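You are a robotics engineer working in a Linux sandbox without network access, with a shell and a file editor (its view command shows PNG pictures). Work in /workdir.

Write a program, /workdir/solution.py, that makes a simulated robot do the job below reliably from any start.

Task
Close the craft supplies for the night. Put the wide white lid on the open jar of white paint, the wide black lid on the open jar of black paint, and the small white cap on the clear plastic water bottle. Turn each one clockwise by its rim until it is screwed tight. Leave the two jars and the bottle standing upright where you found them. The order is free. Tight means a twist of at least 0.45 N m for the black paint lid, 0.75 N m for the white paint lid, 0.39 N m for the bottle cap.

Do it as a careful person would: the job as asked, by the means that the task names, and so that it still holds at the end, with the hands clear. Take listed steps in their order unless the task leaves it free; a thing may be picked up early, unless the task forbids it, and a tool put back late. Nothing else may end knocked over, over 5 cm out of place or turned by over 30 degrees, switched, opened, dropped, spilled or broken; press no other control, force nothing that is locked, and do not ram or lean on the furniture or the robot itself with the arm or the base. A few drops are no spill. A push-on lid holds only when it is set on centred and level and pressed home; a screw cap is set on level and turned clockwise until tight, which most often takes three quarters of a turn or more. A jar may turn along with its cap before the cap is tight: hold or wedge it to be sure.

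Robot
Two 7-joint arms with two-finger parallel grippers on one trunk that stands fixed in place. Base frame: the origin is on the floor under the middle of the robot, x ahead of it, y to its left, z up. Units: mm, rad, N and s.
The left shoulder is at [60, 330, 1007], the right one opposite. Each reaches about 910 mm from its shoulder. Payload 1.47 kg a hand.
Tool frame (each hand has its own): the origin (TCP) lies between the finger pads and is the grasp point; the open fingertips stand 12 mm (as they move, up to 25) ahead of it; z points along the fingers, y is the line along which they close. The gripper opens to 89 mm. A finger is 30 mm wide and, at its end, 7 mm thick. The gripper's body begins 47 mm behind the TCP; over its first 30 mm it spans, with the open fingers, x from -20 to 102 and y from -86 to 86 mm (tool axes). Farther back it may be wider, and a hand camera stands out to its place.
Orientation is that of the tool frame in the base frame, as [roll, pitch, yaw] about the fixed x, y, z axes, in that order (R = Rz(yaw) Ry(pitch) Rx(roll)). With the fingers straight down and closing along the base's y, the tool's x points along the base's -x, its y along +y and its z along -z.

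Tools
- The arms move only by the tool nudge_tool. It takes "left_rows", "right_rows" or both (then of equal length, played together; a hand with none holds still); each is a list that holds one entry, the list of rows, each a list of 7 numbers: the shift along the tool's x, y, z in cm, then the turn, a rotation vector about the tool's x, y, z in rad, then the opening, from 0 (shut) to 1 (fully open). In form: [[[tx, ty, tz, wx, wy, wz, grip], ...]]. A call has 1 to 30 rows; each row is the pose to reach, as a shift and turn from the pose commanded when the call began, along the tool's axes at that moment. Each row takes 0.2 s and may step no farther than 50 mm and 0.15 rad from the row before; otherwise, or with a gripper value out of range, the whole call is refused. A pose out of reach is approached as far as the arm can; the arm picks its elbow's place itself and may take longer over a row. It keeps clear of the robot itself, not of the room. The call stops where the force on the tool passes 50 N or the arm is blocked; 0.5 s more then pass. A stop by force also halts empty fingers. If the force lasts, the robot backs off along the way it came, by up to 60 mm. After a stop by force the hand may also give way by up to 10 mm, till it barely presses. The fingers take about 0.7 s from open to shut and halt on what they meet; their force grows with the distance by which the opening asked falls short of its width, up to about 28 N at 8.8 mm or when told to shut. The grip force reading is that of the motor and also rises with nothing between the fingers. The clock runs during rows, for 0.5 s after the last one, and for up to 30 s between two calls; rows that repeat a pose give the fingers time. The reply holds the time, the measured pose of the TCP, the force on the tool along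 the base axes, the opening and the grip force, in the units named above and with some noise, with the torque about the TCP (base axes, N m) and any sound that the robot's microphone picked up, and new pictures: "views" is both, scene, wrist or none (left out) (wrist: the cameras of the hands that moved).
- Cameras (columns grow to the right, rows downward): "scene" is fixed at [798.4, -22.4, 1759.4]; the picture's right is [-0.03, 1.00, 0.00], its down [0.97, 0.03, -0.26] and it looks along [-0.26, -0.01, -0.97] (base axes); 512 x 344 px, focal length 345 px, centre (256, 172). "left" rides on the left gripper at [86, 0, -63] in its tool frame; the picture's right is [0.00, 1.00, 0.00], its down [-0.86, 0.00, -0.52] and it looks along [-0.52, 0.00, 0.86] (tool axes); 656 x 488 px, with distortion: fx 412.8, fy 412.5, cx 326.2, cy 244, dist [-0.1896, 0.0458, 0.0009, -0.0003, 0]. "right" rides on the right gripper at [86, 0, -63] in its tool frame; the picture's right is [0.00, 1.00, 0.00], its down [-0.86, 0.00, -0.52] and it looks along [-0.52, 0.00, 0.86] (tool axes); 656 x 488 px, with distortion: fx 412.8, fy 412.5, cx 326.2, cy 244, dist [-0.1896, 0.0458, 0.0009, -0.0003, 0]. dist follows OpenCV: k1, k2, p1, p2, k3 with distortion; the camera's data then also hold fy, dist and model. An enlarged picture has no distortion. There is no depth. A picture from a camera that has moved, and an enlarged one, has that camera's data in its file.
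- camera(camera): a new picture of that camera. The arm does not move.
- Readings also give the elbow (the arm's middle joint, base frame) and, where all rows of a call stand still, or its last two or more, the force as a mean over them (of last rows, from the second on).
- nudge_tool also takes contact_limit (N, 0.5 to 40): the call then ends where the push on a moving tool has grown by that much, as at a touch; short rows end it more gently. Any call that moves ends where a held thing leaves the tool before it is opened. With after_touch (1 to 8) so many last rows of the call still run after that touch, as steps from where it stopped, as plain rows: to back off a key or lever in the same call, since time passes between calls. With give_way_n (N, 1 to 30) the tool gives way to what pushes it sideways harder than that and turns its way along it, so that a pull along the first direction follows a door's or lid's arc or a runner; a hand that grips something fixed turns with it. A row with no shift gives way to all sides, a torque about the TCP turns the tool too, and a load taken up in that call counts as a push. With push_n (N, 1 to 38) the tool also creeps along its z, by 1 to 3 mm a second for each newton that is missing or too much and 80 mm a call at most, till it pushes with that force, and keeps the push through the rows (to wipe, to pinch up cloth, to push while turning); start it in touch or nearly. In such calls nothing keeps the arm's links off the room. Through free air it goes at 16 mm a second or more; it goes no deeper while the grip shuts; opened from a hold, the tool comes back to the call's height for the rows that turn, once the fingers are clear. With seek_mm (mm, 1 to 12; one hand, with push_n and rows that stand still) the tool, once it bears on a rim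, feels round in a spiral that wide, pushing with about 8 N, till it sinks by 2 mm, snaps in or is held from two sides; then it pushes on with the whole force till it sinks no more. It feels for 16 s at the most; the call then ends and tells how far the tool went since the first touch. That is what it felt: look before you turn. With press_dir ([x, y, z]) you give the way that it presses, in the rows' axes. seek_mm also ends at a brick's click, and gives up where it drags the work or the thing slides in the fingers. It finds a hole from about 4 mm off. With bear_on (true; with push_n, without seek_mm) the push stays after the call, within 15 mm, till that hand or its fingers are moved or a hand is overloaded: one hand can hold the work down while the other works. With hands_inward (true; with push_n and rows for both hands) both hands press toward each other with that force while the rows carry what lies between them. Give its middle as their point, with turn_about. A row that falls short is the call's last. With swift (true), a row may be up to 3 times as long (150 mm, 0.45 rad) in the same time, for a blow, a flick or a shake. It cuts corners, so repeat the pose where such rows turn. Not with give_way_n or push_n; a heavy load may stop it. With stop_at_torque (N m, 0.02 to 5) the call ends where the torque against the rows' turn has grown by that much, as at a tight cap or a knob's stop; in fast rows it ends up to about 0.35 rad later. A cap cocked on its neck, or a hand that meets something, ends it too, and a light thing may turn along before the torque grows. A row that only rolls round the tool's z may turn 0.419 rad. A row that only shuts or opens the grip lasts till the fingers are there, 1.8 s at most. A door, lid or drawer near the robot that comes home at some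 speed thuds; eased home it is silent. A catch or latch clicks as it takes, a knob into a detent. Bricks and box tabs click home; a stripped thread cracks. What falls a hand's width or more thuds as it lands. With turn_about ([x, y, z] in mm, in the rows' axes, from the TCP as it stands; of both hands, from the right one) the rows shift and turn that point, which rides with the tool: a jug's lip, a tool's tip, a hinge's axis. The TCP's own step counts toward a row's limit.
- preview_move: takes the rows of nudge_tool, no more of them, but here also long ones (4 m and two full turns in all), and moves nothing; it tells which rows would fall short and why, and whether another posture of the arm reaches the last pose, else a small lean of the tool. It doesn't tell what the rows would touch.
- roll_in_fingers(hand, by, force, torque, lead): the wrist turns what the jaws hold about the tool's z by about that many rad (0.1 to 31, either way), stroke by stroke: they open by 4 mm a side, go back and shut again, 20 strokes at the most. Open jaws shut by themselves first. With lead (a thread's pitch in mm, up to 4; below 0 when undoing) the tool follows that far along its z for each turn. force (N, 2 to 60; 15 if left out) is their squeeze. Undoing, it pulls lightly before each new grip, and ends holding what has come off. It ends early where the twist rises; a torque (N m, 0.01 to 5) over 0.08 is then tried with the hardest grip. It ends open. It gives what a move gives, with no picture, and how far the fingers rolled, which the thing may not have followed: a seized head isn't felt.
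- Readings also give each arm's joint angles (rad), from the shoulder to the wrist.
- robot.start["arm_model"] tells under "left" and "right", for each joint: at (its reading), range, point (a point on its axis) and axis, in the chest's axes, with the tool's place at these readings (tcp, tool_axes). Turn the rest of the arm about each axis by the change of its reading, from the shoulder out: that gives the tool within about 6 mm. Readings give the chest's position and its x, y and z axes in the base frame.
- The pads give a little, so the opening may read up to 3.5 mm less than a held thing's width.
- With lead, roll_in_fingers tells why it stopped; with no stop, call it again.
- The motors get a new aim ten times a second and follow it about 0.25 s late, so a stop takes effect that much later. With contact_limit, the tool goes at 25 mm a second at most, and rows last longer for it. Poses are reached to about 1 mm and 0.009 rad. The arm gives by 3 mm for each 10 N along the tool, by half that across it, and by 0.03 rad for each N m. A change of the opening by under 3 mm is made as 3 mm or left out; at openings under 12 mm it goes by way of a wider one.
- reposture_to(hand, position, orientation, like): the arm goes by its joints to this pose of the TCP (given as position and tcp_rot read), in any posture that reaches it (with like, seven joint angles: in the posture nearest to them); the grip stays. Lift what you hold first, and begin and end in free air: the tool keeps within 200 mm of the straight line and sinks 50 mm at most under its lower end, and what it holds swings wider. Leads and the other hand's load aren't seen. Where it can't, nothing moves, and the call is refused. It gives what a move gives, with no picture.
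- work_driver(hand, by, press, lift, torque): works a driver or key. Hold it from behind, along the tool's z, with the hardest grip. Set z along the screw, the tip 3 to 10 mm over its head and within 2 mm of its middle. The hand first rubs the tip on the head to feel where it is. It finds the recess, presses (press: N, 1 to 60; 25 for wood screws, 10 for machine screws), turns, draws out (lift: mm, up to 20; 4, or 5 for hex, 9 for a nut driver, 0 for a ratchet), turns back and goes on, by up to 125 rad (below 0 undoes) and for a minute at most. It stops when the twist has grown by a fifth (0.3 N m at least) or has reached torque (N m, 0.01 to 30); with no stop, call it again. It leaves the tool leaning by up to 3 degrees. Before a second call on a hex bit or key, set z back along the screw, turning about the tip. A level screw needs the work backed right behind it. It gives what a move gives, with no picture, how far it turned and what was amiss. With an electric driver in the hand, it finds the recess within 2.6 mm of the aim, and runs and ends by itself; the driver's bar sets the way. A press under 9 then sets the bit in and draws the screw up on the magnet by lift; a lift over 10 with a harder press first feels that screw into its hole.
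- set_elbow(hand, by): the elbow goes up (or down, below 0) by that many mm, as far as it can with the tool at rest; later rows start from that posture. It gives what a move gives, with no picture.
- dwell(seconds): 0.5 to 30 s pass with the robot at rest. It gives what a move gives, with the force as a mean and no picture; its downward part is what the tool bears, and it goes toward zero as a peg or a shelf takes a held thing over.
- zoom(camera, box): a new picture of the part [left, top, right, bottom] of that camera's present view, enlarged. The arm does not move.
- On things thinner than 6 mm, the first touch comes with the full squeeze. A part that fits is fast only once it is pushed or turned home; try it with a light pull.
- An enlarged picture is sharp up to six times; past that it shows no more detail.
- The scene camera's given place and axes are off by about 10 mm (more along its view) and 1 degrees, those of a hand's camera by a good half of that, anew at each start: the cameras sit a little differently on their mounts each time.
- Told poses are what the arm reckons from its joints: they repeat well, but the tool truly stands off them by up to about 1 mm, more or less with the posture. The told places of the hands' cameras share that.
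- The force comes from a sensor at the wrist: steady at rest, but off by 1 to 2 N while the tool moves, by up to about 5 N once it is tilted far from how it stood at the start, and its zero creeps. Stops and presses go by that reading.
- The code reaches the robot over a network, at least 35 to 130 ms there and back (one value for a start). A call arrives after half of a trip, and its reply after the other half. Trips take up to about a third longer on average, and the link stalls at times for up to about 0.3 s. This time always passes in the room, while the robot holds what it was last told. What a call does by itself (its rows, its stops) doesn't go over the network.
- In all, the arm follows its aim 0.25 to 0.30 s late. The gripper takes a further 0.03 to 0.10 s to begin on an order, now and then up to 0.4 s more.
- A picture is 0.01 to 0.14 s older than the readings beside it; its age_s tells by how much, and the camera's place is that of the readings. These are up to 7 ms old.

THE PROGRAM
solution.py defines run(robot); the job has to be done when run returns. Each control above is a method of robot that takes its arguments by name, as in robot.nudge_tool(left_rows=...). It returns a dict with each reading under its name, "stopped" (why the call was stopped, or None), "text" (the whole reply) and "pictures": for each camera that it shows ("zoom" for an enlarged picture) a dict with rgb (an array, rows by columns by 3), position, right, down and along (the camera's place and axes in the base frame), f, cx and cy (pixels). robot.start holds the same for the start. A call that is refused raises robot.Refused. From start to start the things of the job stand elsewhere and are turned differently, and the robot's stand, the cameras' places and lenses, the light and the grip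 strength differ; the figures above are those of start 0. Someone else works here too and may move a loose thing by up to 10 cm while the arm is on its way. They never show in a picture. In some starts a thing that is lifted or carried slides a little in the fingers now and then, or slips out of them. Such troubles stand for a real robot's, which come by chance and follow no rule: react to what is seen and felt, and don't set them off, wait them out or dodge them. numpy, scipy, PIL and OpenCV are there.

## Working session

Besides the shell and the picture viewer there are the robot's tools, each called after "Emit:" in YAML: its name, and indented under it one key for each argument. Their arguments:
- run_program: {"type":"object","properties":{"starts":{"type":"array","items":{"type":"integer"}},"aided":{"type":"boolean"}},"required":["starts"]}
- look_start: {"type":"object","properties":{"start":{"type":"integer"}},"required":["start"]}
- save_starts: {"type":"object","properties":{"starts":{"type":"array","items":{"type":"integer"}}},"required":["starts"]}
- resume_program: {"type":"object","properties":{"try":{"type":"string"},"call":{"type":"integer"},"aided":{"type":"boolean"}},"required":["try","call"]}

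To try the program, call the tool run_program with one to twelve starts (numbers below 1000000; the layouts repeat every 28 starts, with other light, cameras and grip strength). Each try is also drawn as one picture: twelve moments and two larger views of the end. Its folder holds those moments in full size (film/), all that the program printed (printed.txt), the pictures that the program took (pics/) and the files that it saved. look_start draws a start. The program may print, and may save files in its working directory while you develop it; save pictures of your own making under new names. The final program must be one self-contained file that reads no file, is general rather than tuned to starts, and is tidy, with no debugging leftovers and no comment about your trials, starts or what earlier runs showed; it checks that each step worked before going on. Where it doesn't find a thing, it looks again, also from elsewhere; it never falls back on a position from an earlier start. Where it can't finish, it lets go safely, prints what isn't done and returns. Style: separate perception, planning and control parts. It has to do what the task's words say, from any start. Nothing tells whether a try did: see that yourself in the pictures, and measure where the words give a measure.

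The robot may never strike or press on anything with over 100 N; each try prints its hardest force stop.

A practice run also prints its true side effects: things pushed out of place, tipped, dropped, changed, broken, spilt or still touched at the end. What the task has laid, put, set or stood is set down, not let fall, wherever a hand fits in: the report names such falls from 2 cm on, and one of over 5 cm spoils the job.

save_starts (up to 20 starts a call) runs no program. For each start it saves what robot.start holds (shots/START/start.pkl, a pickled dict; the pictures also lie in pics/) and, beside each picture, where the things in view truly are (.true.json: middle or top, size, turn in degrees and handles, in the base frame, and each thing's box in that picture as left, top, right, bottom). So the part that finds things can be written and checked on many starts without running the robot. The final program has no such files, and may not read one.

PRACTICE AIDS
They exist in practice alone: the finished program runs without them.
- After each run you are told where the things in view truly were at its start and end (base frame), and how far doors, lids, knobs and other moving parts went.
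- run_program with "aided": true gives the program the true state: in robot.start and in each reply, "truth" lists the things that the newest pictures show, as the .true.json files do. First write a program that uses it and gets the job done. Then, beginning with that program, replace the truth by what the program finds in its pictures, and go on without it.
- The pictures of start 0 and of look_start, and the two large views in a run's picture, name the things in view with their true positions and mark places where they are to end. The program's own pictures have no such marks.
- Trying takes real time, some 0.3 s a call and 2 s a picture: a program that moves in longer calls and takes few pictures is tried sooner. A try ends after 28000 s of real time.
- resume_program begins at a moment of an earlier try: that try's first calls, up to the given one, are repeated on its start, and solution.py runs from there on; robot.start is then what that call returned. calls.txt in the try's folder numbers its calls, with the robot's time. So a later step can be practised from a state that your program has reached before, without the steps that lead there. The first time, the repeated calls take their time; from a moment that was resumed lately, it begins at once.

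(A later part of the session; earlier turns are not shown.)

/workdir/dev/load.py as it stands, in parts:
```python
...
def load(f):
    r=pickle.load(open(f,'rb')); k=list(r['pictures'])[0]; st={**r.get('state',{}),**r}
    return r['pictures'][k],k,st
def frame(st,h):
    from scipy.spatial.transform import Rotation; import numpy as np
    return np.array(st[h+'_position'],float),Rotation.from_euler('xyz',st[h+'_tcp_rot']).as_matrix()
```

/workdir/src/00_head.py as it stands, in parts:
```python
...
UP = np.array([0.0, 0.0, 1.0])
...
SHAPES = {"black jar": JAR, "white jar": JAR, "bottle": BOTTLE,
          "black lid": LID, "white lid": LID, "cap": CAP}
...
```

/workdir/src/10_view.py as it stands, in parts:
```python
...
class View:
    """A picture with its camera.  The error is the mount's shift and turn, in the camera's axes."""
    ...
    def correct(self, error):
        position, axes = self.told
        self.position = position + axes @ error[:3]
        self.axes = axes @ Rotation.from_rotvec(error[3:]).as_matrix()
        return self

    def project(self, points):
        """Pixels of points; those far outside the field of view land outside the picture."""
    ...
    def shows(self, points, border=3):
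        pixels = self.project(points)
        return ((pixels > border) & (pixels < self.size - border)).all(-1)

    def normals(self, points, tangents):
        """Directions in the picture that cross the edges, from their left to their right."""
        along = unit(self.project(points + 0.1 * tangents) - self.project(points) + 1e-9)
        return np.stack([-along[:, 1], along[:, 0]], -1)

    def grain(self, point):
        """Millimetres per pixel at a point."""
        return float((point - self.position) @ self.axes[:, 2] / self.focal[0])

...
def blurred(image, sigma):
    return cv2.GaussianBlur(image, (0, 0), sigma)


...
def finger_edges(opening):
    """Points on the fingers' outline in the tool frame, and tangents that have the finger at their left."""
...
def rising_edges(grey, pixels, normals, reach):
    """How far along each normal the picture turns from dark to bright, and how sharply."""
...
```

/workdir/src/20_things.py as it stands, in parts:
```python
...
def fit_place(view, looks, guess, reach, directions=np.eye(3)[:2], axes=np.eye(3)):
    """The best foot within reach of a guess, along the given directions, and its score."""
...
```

```bash
cd /workdir && cat > tmp/c3.py <<'E'
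import sys; sys.path.insert(0,'dev'); from load import *
exec(src('00','10','20')); np.set_printoptions(precision=2,suppress=True,linewidth=200)
E=pickle.load(open('tmp/cal2.pk','rb'))
for s,h in [(11,'right'),(11,'left'),(5,'right'),(6,'right'),(1,'right'),(0,'left'),(3,'right'),(7,'right')]:
    d=f'runs/013_start{s}'; feet=pickle.load(open(d+'/feet.pk','rb')); obs=[]
    for f in glob.glob(d+f'/over_{h}_[01].pkl')+glob.glob(d+'/*_pre.pkl'):
        p,hh,st=load(f)
        if hh!=h: continue
        v=View(p,E[s,h])
        for n in SHAPES:
            L=LOOKS[n]; top=L.rings[0].height*UP
            if v.shows(feet[n]+top,40) and v.grain(feet[n]+top)>0.1:
                ff,sc=fit_place(v,L,feet[n],10)
                if sc>0.3: obs.append((v,feet[n]+top,v.project(ff+top)))
    a=[load(f'{d}/over_{h}_{k}.pkl') for k in range(3)]; p=dict(a[1][0]); p['rgb']=np.maximum(a[0][0]['rgb'],a[1][0]['rgb']); fo=[]
    for pp,st in ((p,a[1][2]),(a[2][0],a[2][2])):
        v=View(pp,E[s,h]); o,R=frame(st,h); P,T=finger_edges(st[h+'_width']); px=v.project(P@R.T+o); n=v.normals(P@R.T+o,T@R.T); off,pk=rising_edges(blurred(v.grey,.7),px,n,5); fo.append((v,o,R,st[h+'_width'],px+off[:,None]*n,n,pk>0.4*np.percentile(pk,70)))
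    for mode,sig in (('pose',[1e-6,1e-6,1e-6,1e-6,.5,.5]),('lens',[.03,8,8,.04,.5,.5])):
        S=np.r_[HAND_MOUNT_SPREAD*2,.3,sig]
        def setv(v,e): v.correct(e[:6]); v.focal=np.array([412.8,412.5])*(1+e[7]); v.centre=np.array([325.7,243.5])+e[8:10]; v.lens[0]=-.1896+e[10]; return v
        def parts(x):
            e=x*S; r1=np.ravel([setv(v,e).project(P)-q for v,P,q in obs]); r2=np.concatenate([(((setv(v,e).project(finger_edges(w+e[11+i])[0]@R.T+o)-q)*n).sum(1)+e[6])[ok] for i,(v,o,R,w,q,n,ok) in enumerate(fo)]); return r1,r2
        r=least_squares(lambda x:np.r_[parts(x)[0]/1.2,parts(x)[1]/.5,x],np.r_[E[s,h]/S[:6],np.zeros(7)],loss='soft_l1'); e=r.x*S; r1,r2=parts(r.x)
        print(s,h,mode,len(obs),'cost %.0f'%r.cost,'things %.2f fingers %.2f'%(np.median(abs(r1)),np.median(abs(r2))),e[:3]-E[s,h][:3],np.degrees(e[3:6]-E[s,h][3:]),e[6:]*[1,100,1,1,1,1,1])
E
time python3 tmp/c3.py
```

```text
11 right pose 14 cost 49 things 1.31 fingers 0.19 [-0.52 -1.72  0.44] [-0.86  0.22 -0.03] [-0.31 -0.   -0.    0.   -0.   -1.19 -0.81]
11 right lens 14 cost 32 things 0.93 fingers 0.10 [-0.71 -2.09  0.83] [ 1.22 -0.09  0.05] [ -0.17  -0.5   -3.01 -15.59  -0.01  -1.14  -0.79]
11 left pose 9 cost 84 things 2.91 fingers 0.41 [-0.68 -0.61  0.37] [-0.37  0.34 -0.04] [-0.26 -0.   -0.   -0.   -0.   -0.58 -0.13]
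11 left lens 9 cost 38 things 1.17 fingers 0.11 [-0.85 -0.96  1.48] [ 0.81 -1.46  0.17] [ -0.15  -1.56 -14.14  -9.08  -0.    -0.47  -0.05]
5 right pose 14 cost 32 things 0.45 fingers 0.21 [-0.61 -0.3   0.39] [-0.19  0.29 -0.05] [ 0.09  0.   -0.   -0.    0.   -0.16 -0.06]
5 right lens 14 cost 25 things 0.31 fingers 0.12 [-0.62 -0.46 -0.21] [ 0.12 -0.33  0.01] [ 0.18  0.28 -4.73 -2.6   0.   -0.15  0.01]
6 right pose 11 cost 40 things 0.70 fingers 0.28 [-0.43 -0.51  0.56] [-0.35  0.22 -0.04] [-0.31 -0.   -0.    0.    0.   -0.22 -0.14]
6 right lens 11 cost 20 things 0.69 fingers 0.10 [-0.7  -0.68  0.51] [ 0.13 -0.75  0.07] [-0.25 -0.32 -8.56 -3.81  0.   -0.24 -0.07]
1 right pose 18 cost 18 things 0.71 fingers 0.07 [-0.17  0.42 -0.35] [ 0.23  0.06 -0.03] [ 0.15  0.   -0.   -0.    0.    0.29  0.04]
1 right lens 18 cost 17 things 0.69 fingers 0.06 [-0.12  0.41 -0.65] [ 0.02 -0.06 -0.01] [ 0.16  0.19 -0.85  1.47  0.01  0.23  0.05]
0 left pose 12 cost 34 things 0.41 fingers 0.24 [-0.29  0.38 -0.28] [ 0.22  0.14 -0.02] [ 0.14  0.    0.    0.   -0.    0.22  0.01]
0 left lens 12 cost 18 things 0.68 fingers 0.13 [-0.44  0.59 -0.2 ] [-0.37 -0.97  0.07] [ 0.06  0.09 -8.83  4.86  0.    0.18 -0.03]
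3 right pose 22 cost 13 things 0.38 fingers 0.08 [-0.16  0.22  0.  ] [ 0.12  0.07 -0.01] [ 0.09  0.   -0.   -0.    0.   -0.01 -0.05]
3 right lens 22 cost 11 things 0.38 fingers 0.07 [-0.07  0.27 -0.44] [-0.12 -0.08  0.01] [ 0.1   0.34 -0.88  1.93  0.    0.04 -0.01]
7 right pose 13 cost 28 things 0.80 fingers 0.18 [0.24 0.   0.02] [ 0.   -0.11  0.01] [ 0.06  0.    0.   -0.    0.   -0.1  -0.11]
7 right lens 13 cost 19 things 0.74 fingers 0.07 [ 0.33  0.01 -0.13] [-0.08  0.71 -0.08] [ 0.07  0.02  6.57  0.71  0.01 -0.15 -0.1 ]
real	0m5.501s
user	0m5.545s
sys	0m0.147s
```

```bash
cd /workdir && ls . src dev tmp runs | head -150 && cat src/00_head.py src/10_view.py
```

```text
.:
dev
list.py
mont.py
pics
runs
shots
solution.py
src
start0
tmp

dev:
base.py
cam.py
e1.py
e2.py
e3.py
e4.py
e5.py
e6.py
e7.py
fake.py
kin.py
layouts.py
load.py
util.py

runs:
003_start0
004_start0
005_start3
006_start0
007_start3
008_start3
009_start3
010_start3
011_start3
012_start0
012_start1
012_start2
012_start4
013_start0
013_start1
013_start10
013_start11
013_start2
013_start3
013_start4
013_start5
013_start6
013_start7
013_start8
013_start9

src:
00_head.py
10_view.py
20_things.py
30_plan.py
40_ctrl.py

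tmp:
c1.py
c2.py
c3.py
cal.pk
cal2.pk
cal3.pk
f1.py
g1.py
k1.py
k2.py
k3.py
m.png
m1.png
m2.png
o1.py
o2.py
p1.py
s1.py
s2.py
s3.py
v1.py
v2.py
"""Screw the lids onto two paint jars and the cap onto a water bottle.

One hand holds a container on the table from the side while the other sets the
lid on and turns it by its rim, stroke by stroke, up to a measured twist.  A
container that cannot be worked on where it stands is carried to a free spot and
put back afterwards.

Units are mm, rad, N and N m.  A pose is [x, y, z, heading, tilt]: the TCP's
place, the bearing of the hand's camera side, and how far the fingers point below
the horizontal.  The fingers always close along a level line.
"""
from dataclasses import dataclass, field, replace
from functools import cached_property
from itertools import product

import cv2
import numpy as np
from scipy import ndimage
from scipy.optimize import least_squares
from scipy.spatial.distance import cdist
from scipy.spatial.transform import Rotation

HANDS = ("left", "right")
UP = np.array([0.0, 0.0, 1.0])
FULL_OPENING = 88.8
WORK_AREA = ((230.0, 990.0), (-420.0, 420.0))
rad = np.radians


class Trouble(Exception):
    """A step did not go as planned."""


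# =============================================================================
# The things of the job
# =============================================================================

@dataclass(frozen=True)
class Shape:
    """A round thing; its outline is a stack of (radius, top height) cylinders."""
    outline: tuple

    @property
    def radius(self):
        return self.outline[0][0]

    @property
    def height(self):
        return self.outline[-1][1]


JAR = Shape(((31.0, 54.0), (27.3, 66.0)))
BOTTLE = Shape(((32.0, 140.0), (24.0, 160.0), (16.0, 188.0)))
LID = Shape(((30.3, 13.0),))
CAP = Shape(((16.0, 16.0),))


@dataclass(frozen=True)
class Job:
    container: str
    lid: str
    twist: float


SHAPES = {"black jar": JAR, "white jar": JAR, "bottle": BOTTLE,
          "black lid": LID, "white lid": LID, "cap": CAP}
JOBS = (Job("black jar", "black lid", 0.45),
        Job("white jar", "white lid", 0.75),
        Job("bottle", "cap", 0.39))
LID_OF = {job.container: job.lid for job in JOBS}


def closed_height(container):
    return SHAPES[container].height + 4.0


# =============================================================================
# Geometry
# =============================================================================

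def other(hand):
    return HANDS[1 - HANDS.index(hand)]


def wrap(angle):
    return (angle + np.pi) % (2 * np.pi) - np.pi


def bearing(vector):
    return float(np.arctan2(vector[1], vector[0]))


def unit(vector):
    return vector / np.linalg.norm(vector, axis=-1, keepdims=True)


def axes_of(heading, tilt):
    """The tool's axes as the columns of a matrix; also takes arrays."""
    ch, sh, ct, st = np.cos(heading), np.sin(heading), np.cos(tilt), np.sin(tilt)
    x = np.stack([ch * st, sh * st, ct + 0 * ch], -1)
    z = np.stack([ch * ct, sh * ct, -st + 0 * ch], -1)
    return np.stack([x, np.cross(z, x), z], -1)


def pose_at(point, in_tool, heading, tilt):
    """The pose that brings a point of the tool frame to a point of the room."""
    return np.r_[np.asarray(point) - axes_of(heading, tilt) @ in_tool, heading, tilt]


def shifted(pose, shift):
    return pose + np.r_[shift, 0.0, 0.0]


def backed(pose, distance):
    return shifted(pose, -distance * axes_of(*pose[3:])[:, 2])


def swung(pose, centre, angle):
    """The pose turned about the upright line through centre."""
    turn = Rotation.from_rotvec(angle * UP).as_matrix()[:2, :2]
    return np.r_[centre[:2] + turn @ (pose[:2] - centre[:2]), pose[2], pose[3] + angle, pose[4]]


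def densify(waypoints, step=30.0, turn=0.12):
    """Poses in small steps along straight legs, without the first waypoint."""
    legs = []
    for a, b in zip(waypoints[:-1], waypoints[1:]):
        count = max(np.linalg.norm((b - a)[:3]) / step, np.linalg.norm((b - a)[3:]) / turn, 1)
        legs.append(np.linspace(a, b, int(np.ceil(count)) + 1)[1:])
    return np.vstack(legs)


def fingertip(opening):
    """How far the fingertips stand ahead of the TCP: they move on an arc."""
    return float(np.sqrt(51.4 ** 2 - (opening / 2 - 10.3) ** 2) - 26.5)


# =============================================================================
# Perception: pictures and cameras
# =============================================================================

class View:
    """A picture with its camera.  The error is the mount's shift and turn, in the camera's axes."""

    def __init__(self, picture, error=np.zeros(6)):
        self.rgb = np.asarray(picture["rgb"], np.float32)
        self.grey = self.rgb.mean(2)
        axes = np.array([picture["right"], picture["down"], picture["along"]], float).T
        self.told = np.array(picture["position"], float), Rotation.from_matrix(axes).as_matrix()
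        self.focal = np.array([picture["f"], picture.get("fy") or picture["f"]])
        self.centre = np.array([picture["cx"], picture["cy"]]) - 0.5
        self.lens = np.zeros(5) if picture.get("dist") is None else np.array(picture["dist"], float)
        self.size = np.array(self.grey.shape[::-1])
        self.correct(error)

    def correct(self, error):
        position, axes = self.told
        self.position = position + axes @ error[:3]
        self.axes = axes @ Rotation.from_rotvec(error[3:]).as_matrix()
        return self

    def project(self, points):
        """Pixels of points; those far outside the field of view land outside the picture."""
        local = (points - self.position) @ self.axes
        x, y = np.moveaxis(local[..., :2] / np.maximum(local[..., 2:], 1e-3), -1, 0)
        k1, k2, p1, p2, k3 = self.lens
        r2 = np.minimum(x * x + y * y, 2.0)
        scale = 1 + r2 * (k1 + r2 * (k2 + r2 * k3))
        bent = np.stack([x * scale + 2 * p1 * x * y + p2 * (r2 + 2 * x * x),
                         y * scale + 2 * p2 * x * y + p1 * (r2 + 2 * y * y)], -1)
        return np.clip(bent * self.focal + self.centre, -9999, 9999)

    def point_at(self, pixel, z):
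        """The point at a height that a pixel shows; for pictures without distortion."""
        ray = self.axes @ np.r_[(pixel - self.centre) / self.focal, 1.0]
        return self.position + ray * (z - self.position[2]) / ray[2]

    def shows(self, points, border=3):
        pixels = self.project(points)
        return ((pixels > border) & (pixels < self.size - border)).all(-1)

    def normals(self, points, tangents):
        """Directions in the picture that cross the edges, from their left to their right."""
        along = unit(self.project(points + 0.1 * tangents) - self.project(points) + 1e-9)
        return np.stack([-along[:, 1], along[:, 0]], -1)

    def grain(self, point):
        """Millimetres per pixel at a point."""
        return float((point - self.position) @ self.axes[:, 2] / self.focal[0])

    @cached_property
    def white(self):
        """The colour of the bare table: the commonest among the bright ones."""
        return np.median(self.rgb[self.grey >= 0.85 * np.percentile(self.grey[self.grey > 0], 85)], 0)

    @cached_property
    def edges(self):
        """Vectors toward the bright side of sharp edges, up to 1 long; soft shading gives none."""
        fine, coarse = gradient(blurred(self.grey, 0.9)), gradient(blurred(self.grey, 3.0))
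        slope = np.linalg.norm(fine, axis=2) + 1e-6
        sharp = np.maximum(slope - np.linalg.norm(coarse, axis=2), 0)
        return fine * (np.log1p(sharp / 0.7) / 4 / slope)[..., None]


def sample(image, pixels):
    """Values between the pixels, for a table of places; zero outside the picture."""
    return cv2.remap(image, pixels.astype(np.float32), None, cv2.INTER_LINEAR)


def blurred(image, sigma):
    return cv2.GaussianBlur(image, (0, 0), sigma)


def gradient(image):
    return np.dstack([cv2.Sobel(image, cv2.CV_32F, *order, scale=1 / 8) for order in ((1, 0), (0, 1))])


def table_grid(z, step):
    """Points all over the work area; rows run along x and columns along y."""
    xs, ys = (np.arange(low, high, step) for low, high in WORK_AREA)
    return np.stack(np.broadcast_arrays(xs[:, None], ys, z), -1)


def zoom_boxes(view, table):
    """Parts of the scene picture that cover the work area at about a millimetre per pixel."""
    pixels = view.project(table_grid(table, 20.0)).reshape(-1, 2)
    low, high = np.maximum(pixels.min(0), 0), np.minimum(pixels.max(0), view.size)
    size = np.minimum(view.size * 1.15 * view.focal[0] / (view.position[2] - table), high - low)
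    counts = np.ceil((high - low - 8) / (size - 8)).astype(int)
    corners = product(*(np.linspace(*limits) for limits in zip(low, high - size, counts)))
    return [[*map(float, corner), *map(float, corner + size)] for corner in corners]


def overhead_picture(views, table):
    """What a camera at the same place would see looking straight down, a pixel to the millimetre."""
    grid, position = table_grid(table, 1.0), views[0].position
    total, weights = 0.0, 1e-9
    for view in views:
        pixels = view.project(grid)
        weight = np.clip(np.minimum(pixels, view.size - 1 - pixels).min(-1), 0, 16).astype(np.float32)
        total, weights = total + weight[..., None] * sample(view.rgb, pixels), weights + weight
    return {"rgb": total / weights[..., None], "position": position, "right": (0, 1, 0), "down": (1, 0, 0),
            "along": (0, 0, -1), "f": position[2] - table,
            "cx": position[1] - grid[0, 0, 1] + 0.5, "cy": position[0] - grid[0, 0, 0] + 0.5}


# =============================================================================
# Perception: where the cameras truly sit
# =============================================================================

# Straight stretches of a finger's outline as its camera sees it, from the pad's middle at the tip.
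FINGER_OUTLINE = (((15.75, 7.05, -15), (15.75, 7.05, -5)), ((14.36, 5.9, -0.8), (14.36, 3.6, -0.8)),
                  ((10, 0.2, -1), (-10, 0.2, -1)), ((-15, 0.2, -6), (-15, 0.2, -24)))
FINGERTIPS_IN_CAMERA = np.array([0.0, 37.0, 108.0])
HAND_MOUNT_SPREAD = np.r_[4.0, 4.0, 8.0, [rad(0.55)] * 3]
SCENE_MOUNT_SPREAD = np.r_[8.0, 8.0, 18.0, [rad(1.0)] * 3]


def finger_edges(opening):
    """Points on the fingers' outline in the tool frame, and tangents that have the finger at their left."""
    corners = np.array(FINGER_OUTLINE) + [0.0, opening / 2, fingertip(opening)]
    points = np.concatenate([np.linspace(a, b, 10) for a, b in corners])
    tangents = np.repeat(unit(corners[:, 1] - corners[:, 0]), 10, 0)
    mirror = np.array([1.0, -1.0, 1.0])
    return np.vstack([points, points * mirror]), np.vstack([tangents, -tangents * mirror])


def rising_edges(grey, pixels, normals, reach):
    """How far along each normal the picture turns from dark to bright, and how sharply."""
    steps = np.linspace(-reach, reach, 4 * reach + 1)
    slopes = np.gradient(sample(grey, pixels[:, None] + steps[:, None] * normals[:, None]), steps, axis=1)
    peak, near = slopes.max(1), np.abs(steps - steps[slopes.argmax(1)][:, None]) < 2.1
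    weights = np.maximum(slopes - 0.6 * peak[:, None], 0) * near
    return (weights @ steps) / (weights.sum(1) + 1e-9), peak


def mount_from_fingers(shots):
    """A hand camera's mount error from (view, tool frame, opening) shots of its own fingers, or None."""
    spread = np.r_[HAND_MOUNT_SPREAD, 0.3, [0.5] * len(shots)]

    def outlines(guess):
        error = guess * spread
        for (view, (tcp, tool), opening), play in zip(shots, error[7:]):
            points, tangents = finger_edges(opening + play)
            yield view.correct(error[:6]), points @ tool.T + tcp, tangents @ tool.T

    def misses(guess):
        pixels = np.vstack([view.project(points) for view, points, _ in outlines(guess)])
        return (((pixels - found) * normals).sum(1) + guess[6] * spread[6])[clear]

    guess = np.zeros(len(spread))
    for reach in (48, 36, 24, 12, 6, 3, 3):
        rows = []
        for view, points, tangents in outlines(guess):
            pixels, normals = view.project(points), view.normals(points, tangents)
            offsets, sharpness = rising_edges(blurred(view.grey, max(0.7, reach / 12)), pixels, normals, reach)
            rows.append((pixels + offsets[:, None] * normals, normals,
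                         (sharpness > 0.4 * np.percentile(sharpness, 70)) & view.shows(points)))
        found, normals, clear = map(np.concatenate, zip(*rows))
        guess = least_squares(lambda x: np.r_[misses(x) / max(0.25, reach / 10), x], guess,
                              loss="soft_l1", f_scale=1.5).x
    return (guess * spread)[:6] if (np.abs(misses(guess)) < 0.8).sum() > 0.6 * len(clear) else None
```

```bash
cd /workdir && cat src/20_things.py
```

```text
# =============================================================================
# Perception: the things of the job
# =============================================================================

@dataclass(frozen=True)
class Ring:
    """A level circle that shows as an edge.  Tone: 1 brighter inside, -1 darker, 0 either."""
    radius: float
    height: float
    tone: int
    behind: bool = True


@dataclass(frozen=True)
class Looks:
    """The edges of a thing: rings, the plainest first, and walls as (radius, bottom, top, tone)."""
    rings: tuple
    walls: tuple = ()

    def raised(self, by):
        return Looks(tuple(replace(ring, height=ring.height + by) for ring in self.rings),
                     tuple((radius, low + by, high + by, tone) for radius, low, high, tone in self.walls))

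    def edges_from(self, eye):
        """Points, tangents and tones of the edges that show to an eye, in the thing's own frame."""
        facing, distance = bearing(eye), np.hypot(*eye[:2])
        rows = []
        for ring in self.rings:
            for angle in np.linspace(0, 2 * np.pi, 64, endpoint=False):
                out = np.array([np.cos(angle), np.sin(angle), 0])
                if ring.behind or distance * np.cos(angle - facing) > ring.radius:
                    rows.append((ring.radius * out + ring.height * UP, np.cross(UP, out), ring.tone))
        for (radius, low, high, tone), side in product(self.walls, (1, -1)):
            if distance > 2 * radius:
                angle = facing + side * np.arccos(radius / distance)
                out = np.array([np.cos(angle), np.sin(angle), 0])
                rows += [(radius * out + z * UP, side * UP, tone) for z in np.arange(low, high, 3.0)]
        return tuple(map(np.array, zip(*rows)))


def lid_looks(shape, top_radius, tone):
    return Looks((Ring(top_radius, shape.height - 0.3, tone), Ring(shape.radius, 0.0, min(tone, 0), False)),
                 ((shape.radius, 2.0, shape.height, min(tone, 0)),))


JAR_LOOKS = Looks((Ring(25.0, 65.7, -1), Ring(27.2, 65.7, 1)))
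LOOKS = {"black jar": JAR_LOOKS, "white jar": JAR_LOOKS,
         "bottle": Looks((Ring(30.9, 104.8, -1), Ring(30.0, 1.0, -1, False))),
         "black lid": lid_looks(LID, 30.0, -1), "white lid": lid_looks(LID, 29.85, 1),
         "cap": lid_looks(CAP, 15.45, 1)}


def fit_scores(view, looks, feet, axes=np.eye(3)):
    """How well the picture's edges agree with the thing at each of some places close together."""
    middle = feet.mean(0)
    points, tangents, tones = looks.edges_from((view.position - middle) @ axes)
    points = points @ axes.T
    inward = -view.normals(middle + points, tangents @ axes.T).astype(np.float32)
    edges = sample(view.edges, view.project(feet[:, None] + points))
    across = (edges * inward).sum(-1)
    agreement = np.maximum(np.where(tones == 0, np.abs(across), tones * across), 0)
    return (agreement ** 3 / ((edges ** 2).sum(-1) + 1e-9)).mean(1)


def lattice(centre, directions, reach, step):
    """Points round a centre, along some directions."""
    line = step * np.arange(-np.ceil(reach / step), np.ceil(reach / step) + 1)
    return centre + np.array(list(product(line, repeat=len(directions)))) @ np.array(directions)


def fit_place(view, looks, guess, reach, directions=np.eye(3)[:2], axes=np.eye(3)):
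    """The best foot within reach of a guess, along the given directions, and its score."""
    step = 1.4 * view.grain(guess + looks.rings[0].height * UP)
    patch = min(reach, 12.0)
    centres = lattice(guess, directions, reach - patch, 2 * patch)
    tried = [lattice(centre, directions, patch, step) for centre in centres]
    scores = np.concatenate([fit_scores(view, looks, feet, axes) for feet in tried])
    best = np.vstack(tried)[scores.argmax()]
    for step in (step / 3, step / 9):
        feet = lattice(best, directions, 3 * step, step)
        scores = fit_scores(view, looks, feet, axes)
        best = feet[scores.argmax()]
    return best, float(scores.max())


def ring_candidates(view, rings, table, count=8):
    """In an overhead view, the feet where most of some rings of one height shows, the best first."""
    height = rings[0].height
    offsets = np.dstack(np.mgrid[-70:71, -70:71][::-1])
    distance = np.linalg.norm(offsets, axis=2) + 1e-6
    kernel = 0.0
    for ring in rings:
        band = np.exp(-(distance - ring.radius / view.grain((table + height) * UP)) ** 2 / 2)
        kernel -= ring.tone * offsets * (band / band.sum() / distance)[..., None]
    edges = view.edges / np.maximum(np.linalg.norm(view.edges, axis=2, keepdims=True), 0.3)
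    scores = sum(cv2.filter2D(edges[..., i], -1, kernel[..., i]) for i in (0, 1))
    peaks = np.argwhere((scores == cv2.dilate(scores, np.ones((21, 21)))) & (scores > 0.48))
    peaks = peaks[np.argsort(-scores[tuple(peaks.T)])[:count]]
    return [view.point_at(peak[::-1], table + height) - height * UP for peak in peaks]


def patch_colours(view, centre, inner, outer):
    """The colours on a level ring-shaped patch, as parts of the bare table's."""
    angles, radii = np.meshgrid(np.linspace(0, 2 * np.pi, 40, endpoint=False), np.linspace(inner, outer, 6))
    points = centre + radii[..., None] * np.stack([np.cos(angles), np.sin(angles), 0 * angles], -1)
    return sample(view.rgb, view.project(points)).reshape(-1, 3) / view.white


def has_colours_of(name, view, centre):
    """Whether the inside of a ring is shaded as that thing's."""
    radius = LOOKS[name].rings[0].radius
    inside = patch_colours(view, centre, 0.15 * radius, 0.8 * radius)
    low, middle, high = np.percentile(inside.mean(1), [10, 50, 90])
    rim, wall = (np.median(patch_colours(view, centre, *band)) for band in ((25.8, 26.4), (21.0, 23.5)))
    tint = patch_colours(view, centre, 0.55 * radius, 0.9 * radius)
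    blue = np.median((tint[:, 2] - tint[:, 0]) / (tint.mean(1) + 0.05))
    plain_white = low > 0.72 and high - low < 0.12 and -0.1 < blue < 0.03
    return {"black jar": 0.02 < low < 0.22 and rim > 0.55,
            "white jar": low > 0.3 and rim - wall > 0.1 and blue < 0.03,
            "bottle": middle > 0.45 and blue > 0.03,
            "black lid": 0.02 < low and high < 0.6 and rim < 0.6 and high - low < 0.25 and abs(blue) < 0.045,
            "white lid": plain_white, "cap": plain_white}[name]


def face_of(name, closed):
    """The thing whose looks are seen from above, and how high it sits: a closed jar shows its lid."""
    if name in closed and SHAPES[name] == JAR:
        return LID_OF[name], closed_height(name) - LID.height
    return name, 0.0


def looks_of(name, closed):
    face, height = face_of(name, closed)
    return LOOKS[face].raised(height)


def find_thing(view, name, closed, table):
    """The foot of a thing in an overhead view, or None."""
    looks = looks_of(name, closed)
    top = looks.rings[0].height
    for foot in ring_candidates(view, [ring for ring in looks.rings if ring.height == top], table):
        if has_colours_of(face_of(name, closed)[0], view, foot + top * UP):
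            return fit_place(view, looks, foot, 2.0)[0]
    return None


def align_cameras(sightings, mounts, table):
    """Better mount errors and the table's height, from things that several cameras saw.

    A sighting is (camera, view, name, foot).  A hand's camera may only turn about
    the fingertips, on which it has been set already.
    """
    names = sorted({name for _, _, name, _ in sightings})
    heights = {name: LOOKS[name].rings[0].height for name in names}
    pixels = [view.project(foot + heights[name] * UP) for _, view, name, foot in sightings]
    first = [np.median([foot[:2] for _, _, seen, foot in sightings if seen == name], 0) for name in names]

    def unpack(x):
        errors = {"scene": x[:6] * SCENE_MOUNT_SPREAD}
        for hand, turn in zip(HANDS, rad(0.3) * x[6:12].reshape(2, 3)):
            errors[hand] = mounts[hand] + np.r_[np.cross(FINGERTIPS_IN_CAMERA, turn), turn]
        return errors, table + 15 * x[12], dict(zip(names, first + 10 * x[13:].reshape(-1, 2)))

    def misses(x):
        errors, z, places = unpack(x)
        gaps = [view.correct(errors[camera]).project(np.r_[places[name], z + heights[name]]) - pixel
                for (camera, view, name, _), pixel in zip(sightings, pixels)]
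        return np.r_[np.ravel(gaps) / 1.2, x[:13]]

    guess = np.zeros(13 + 2 * len(names))
    for loss in ("soft_l1", "cauchy"):
        guess = least_squares(misses, guess, loss=loss, f_scale=2.0).x
    agreed = np.linalg.norm(misses(guess)[:-13].reshape(-1, 2), axis=1) < 4
    return *unpack(guess)[:2], [sighting for sighting, fits in zip(sightings, agreed) if fits]


# =============================================================================
# Perception: everything else on the table
# =============================================================================

class Clutter:
    """Whatever is neither bare table nor a thing of the job, taken to be as tall as it is wide."""
    STEP = 2.0
    LEVELS = (16.0, 32.0, 50.0)

    def __init__(self, view, table, feet):
        pixels = view.project(table_grid(table, self.STEP))
        bare, own = (sample(mask.astype(np.float32), pixels) > 0.5
                     for mask in (bare_table(view), silhouettes(view, feet)))
        outline = np.zeros(bare.shape, np.uint8)
        broad = cv2.morphologyEx(bare.astype(np.uint8), cv2.MORPH_OPEN, np.ones((15, 15)))
        cv2.fillConvexPoly(outline, cv2.convexHull(cv2.findNonZero(broad)), 1)
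        past_edge = ndimage.binary_erosion(np.cumsum(outline, 0) > 0, np.ones((7, 1)), border_value=1)
        taken = ndimage.binary_opening(past_edge & ~bare & ~own, np.ones((3, 3)))
        labels, count = ndimage.label(taken)
        widths = ndimage.maximum(2 * self.distances(~taken), labels, np.arange(count + 1))
        classes = np.searchsorted(self.LEVELS[:-1], np.asarray(widths)[labels] - 8)
        self.ranges = [self.distances(taken & (classes == i)) for i in range(len(self.LEVELS))]
        self.bare = self.distances(taken | (outline == 0))
        self.tallest = self.LEVELS[-1]

    def distances(self, mask):
        return cv2.distanceTransform((~mask).astype(np.uint8), cv2.DIST_L2, 5) * self.STEP

    def cells(self, xy):
        cells = np.rint((xy - np.array(WORK_AREA)[:, 0]) / self.STEP).astype(int)
        return tuple(np.clip(cells, 0, np.array(self.bare.shape) - 1).T)

    def gaps(self, xy, heights):
        """How far points over the table are from the nearest clutter."""
        cells = self.cells(xy)
        return np.min([np.hypot(ranges[cells], np.maximum(heights - min(level, self.tallest), 0))
                       for level, ranges in zip(self.LEVELS, self.ranges)], 0)

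    def bare_radius(self, spot):
        return float(self.bare[self.cells(spot[:2])])


def bare_table(view):
    """Where an overhead view shows the table itself, in light or in shade."""
    colours = cv2.GaussianBlur(view.rgb, (0, 0), 1.5) / view.white
    odd = (colours.mean(2) < 0.55) | (np.ptp(colours, axis=2) > 0.1)
    marked = (odd | (np.linalg.norm(view.edges, axis=2) > 0.33)).astype(np.uint8)
    labels, count = ndimage.label(cv2.morphologyEx(marked, cv2.MORPH_CLOSE, np.ones((7, 7))))
    sizes = np.bincount(labels.ravel(), minlength=count + 1)
    labels, count = ndimage.label((labels == 0) | (sizes[labels] < 70))
    return (labels > 0) & (np.bincount(labels.ravel())[labels] > 2500)


def silhouettes(view, feet):
    """The parts of a view that the things of the job cover, with a border."""
    mask = np.zeros(view.grey.shape, np.uint8)
    angles = np.linspace(0, 2 * np.pi, 24, endpoint=False)
    circle = np.c_[np.cos(angles), np.sin(angles), 0 * angles]
    for name, foot in feet.items():
        points = [foot + (radius + 7) * circle + z * UP for radius, top in SHAPES[name].outline for z in (0, top + 5)]
        cv2.fillConvexPoly(mask, cv2.convexHull(view.project(np.vstack(points)).astype(np.int32)), 1)
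    return mask
```

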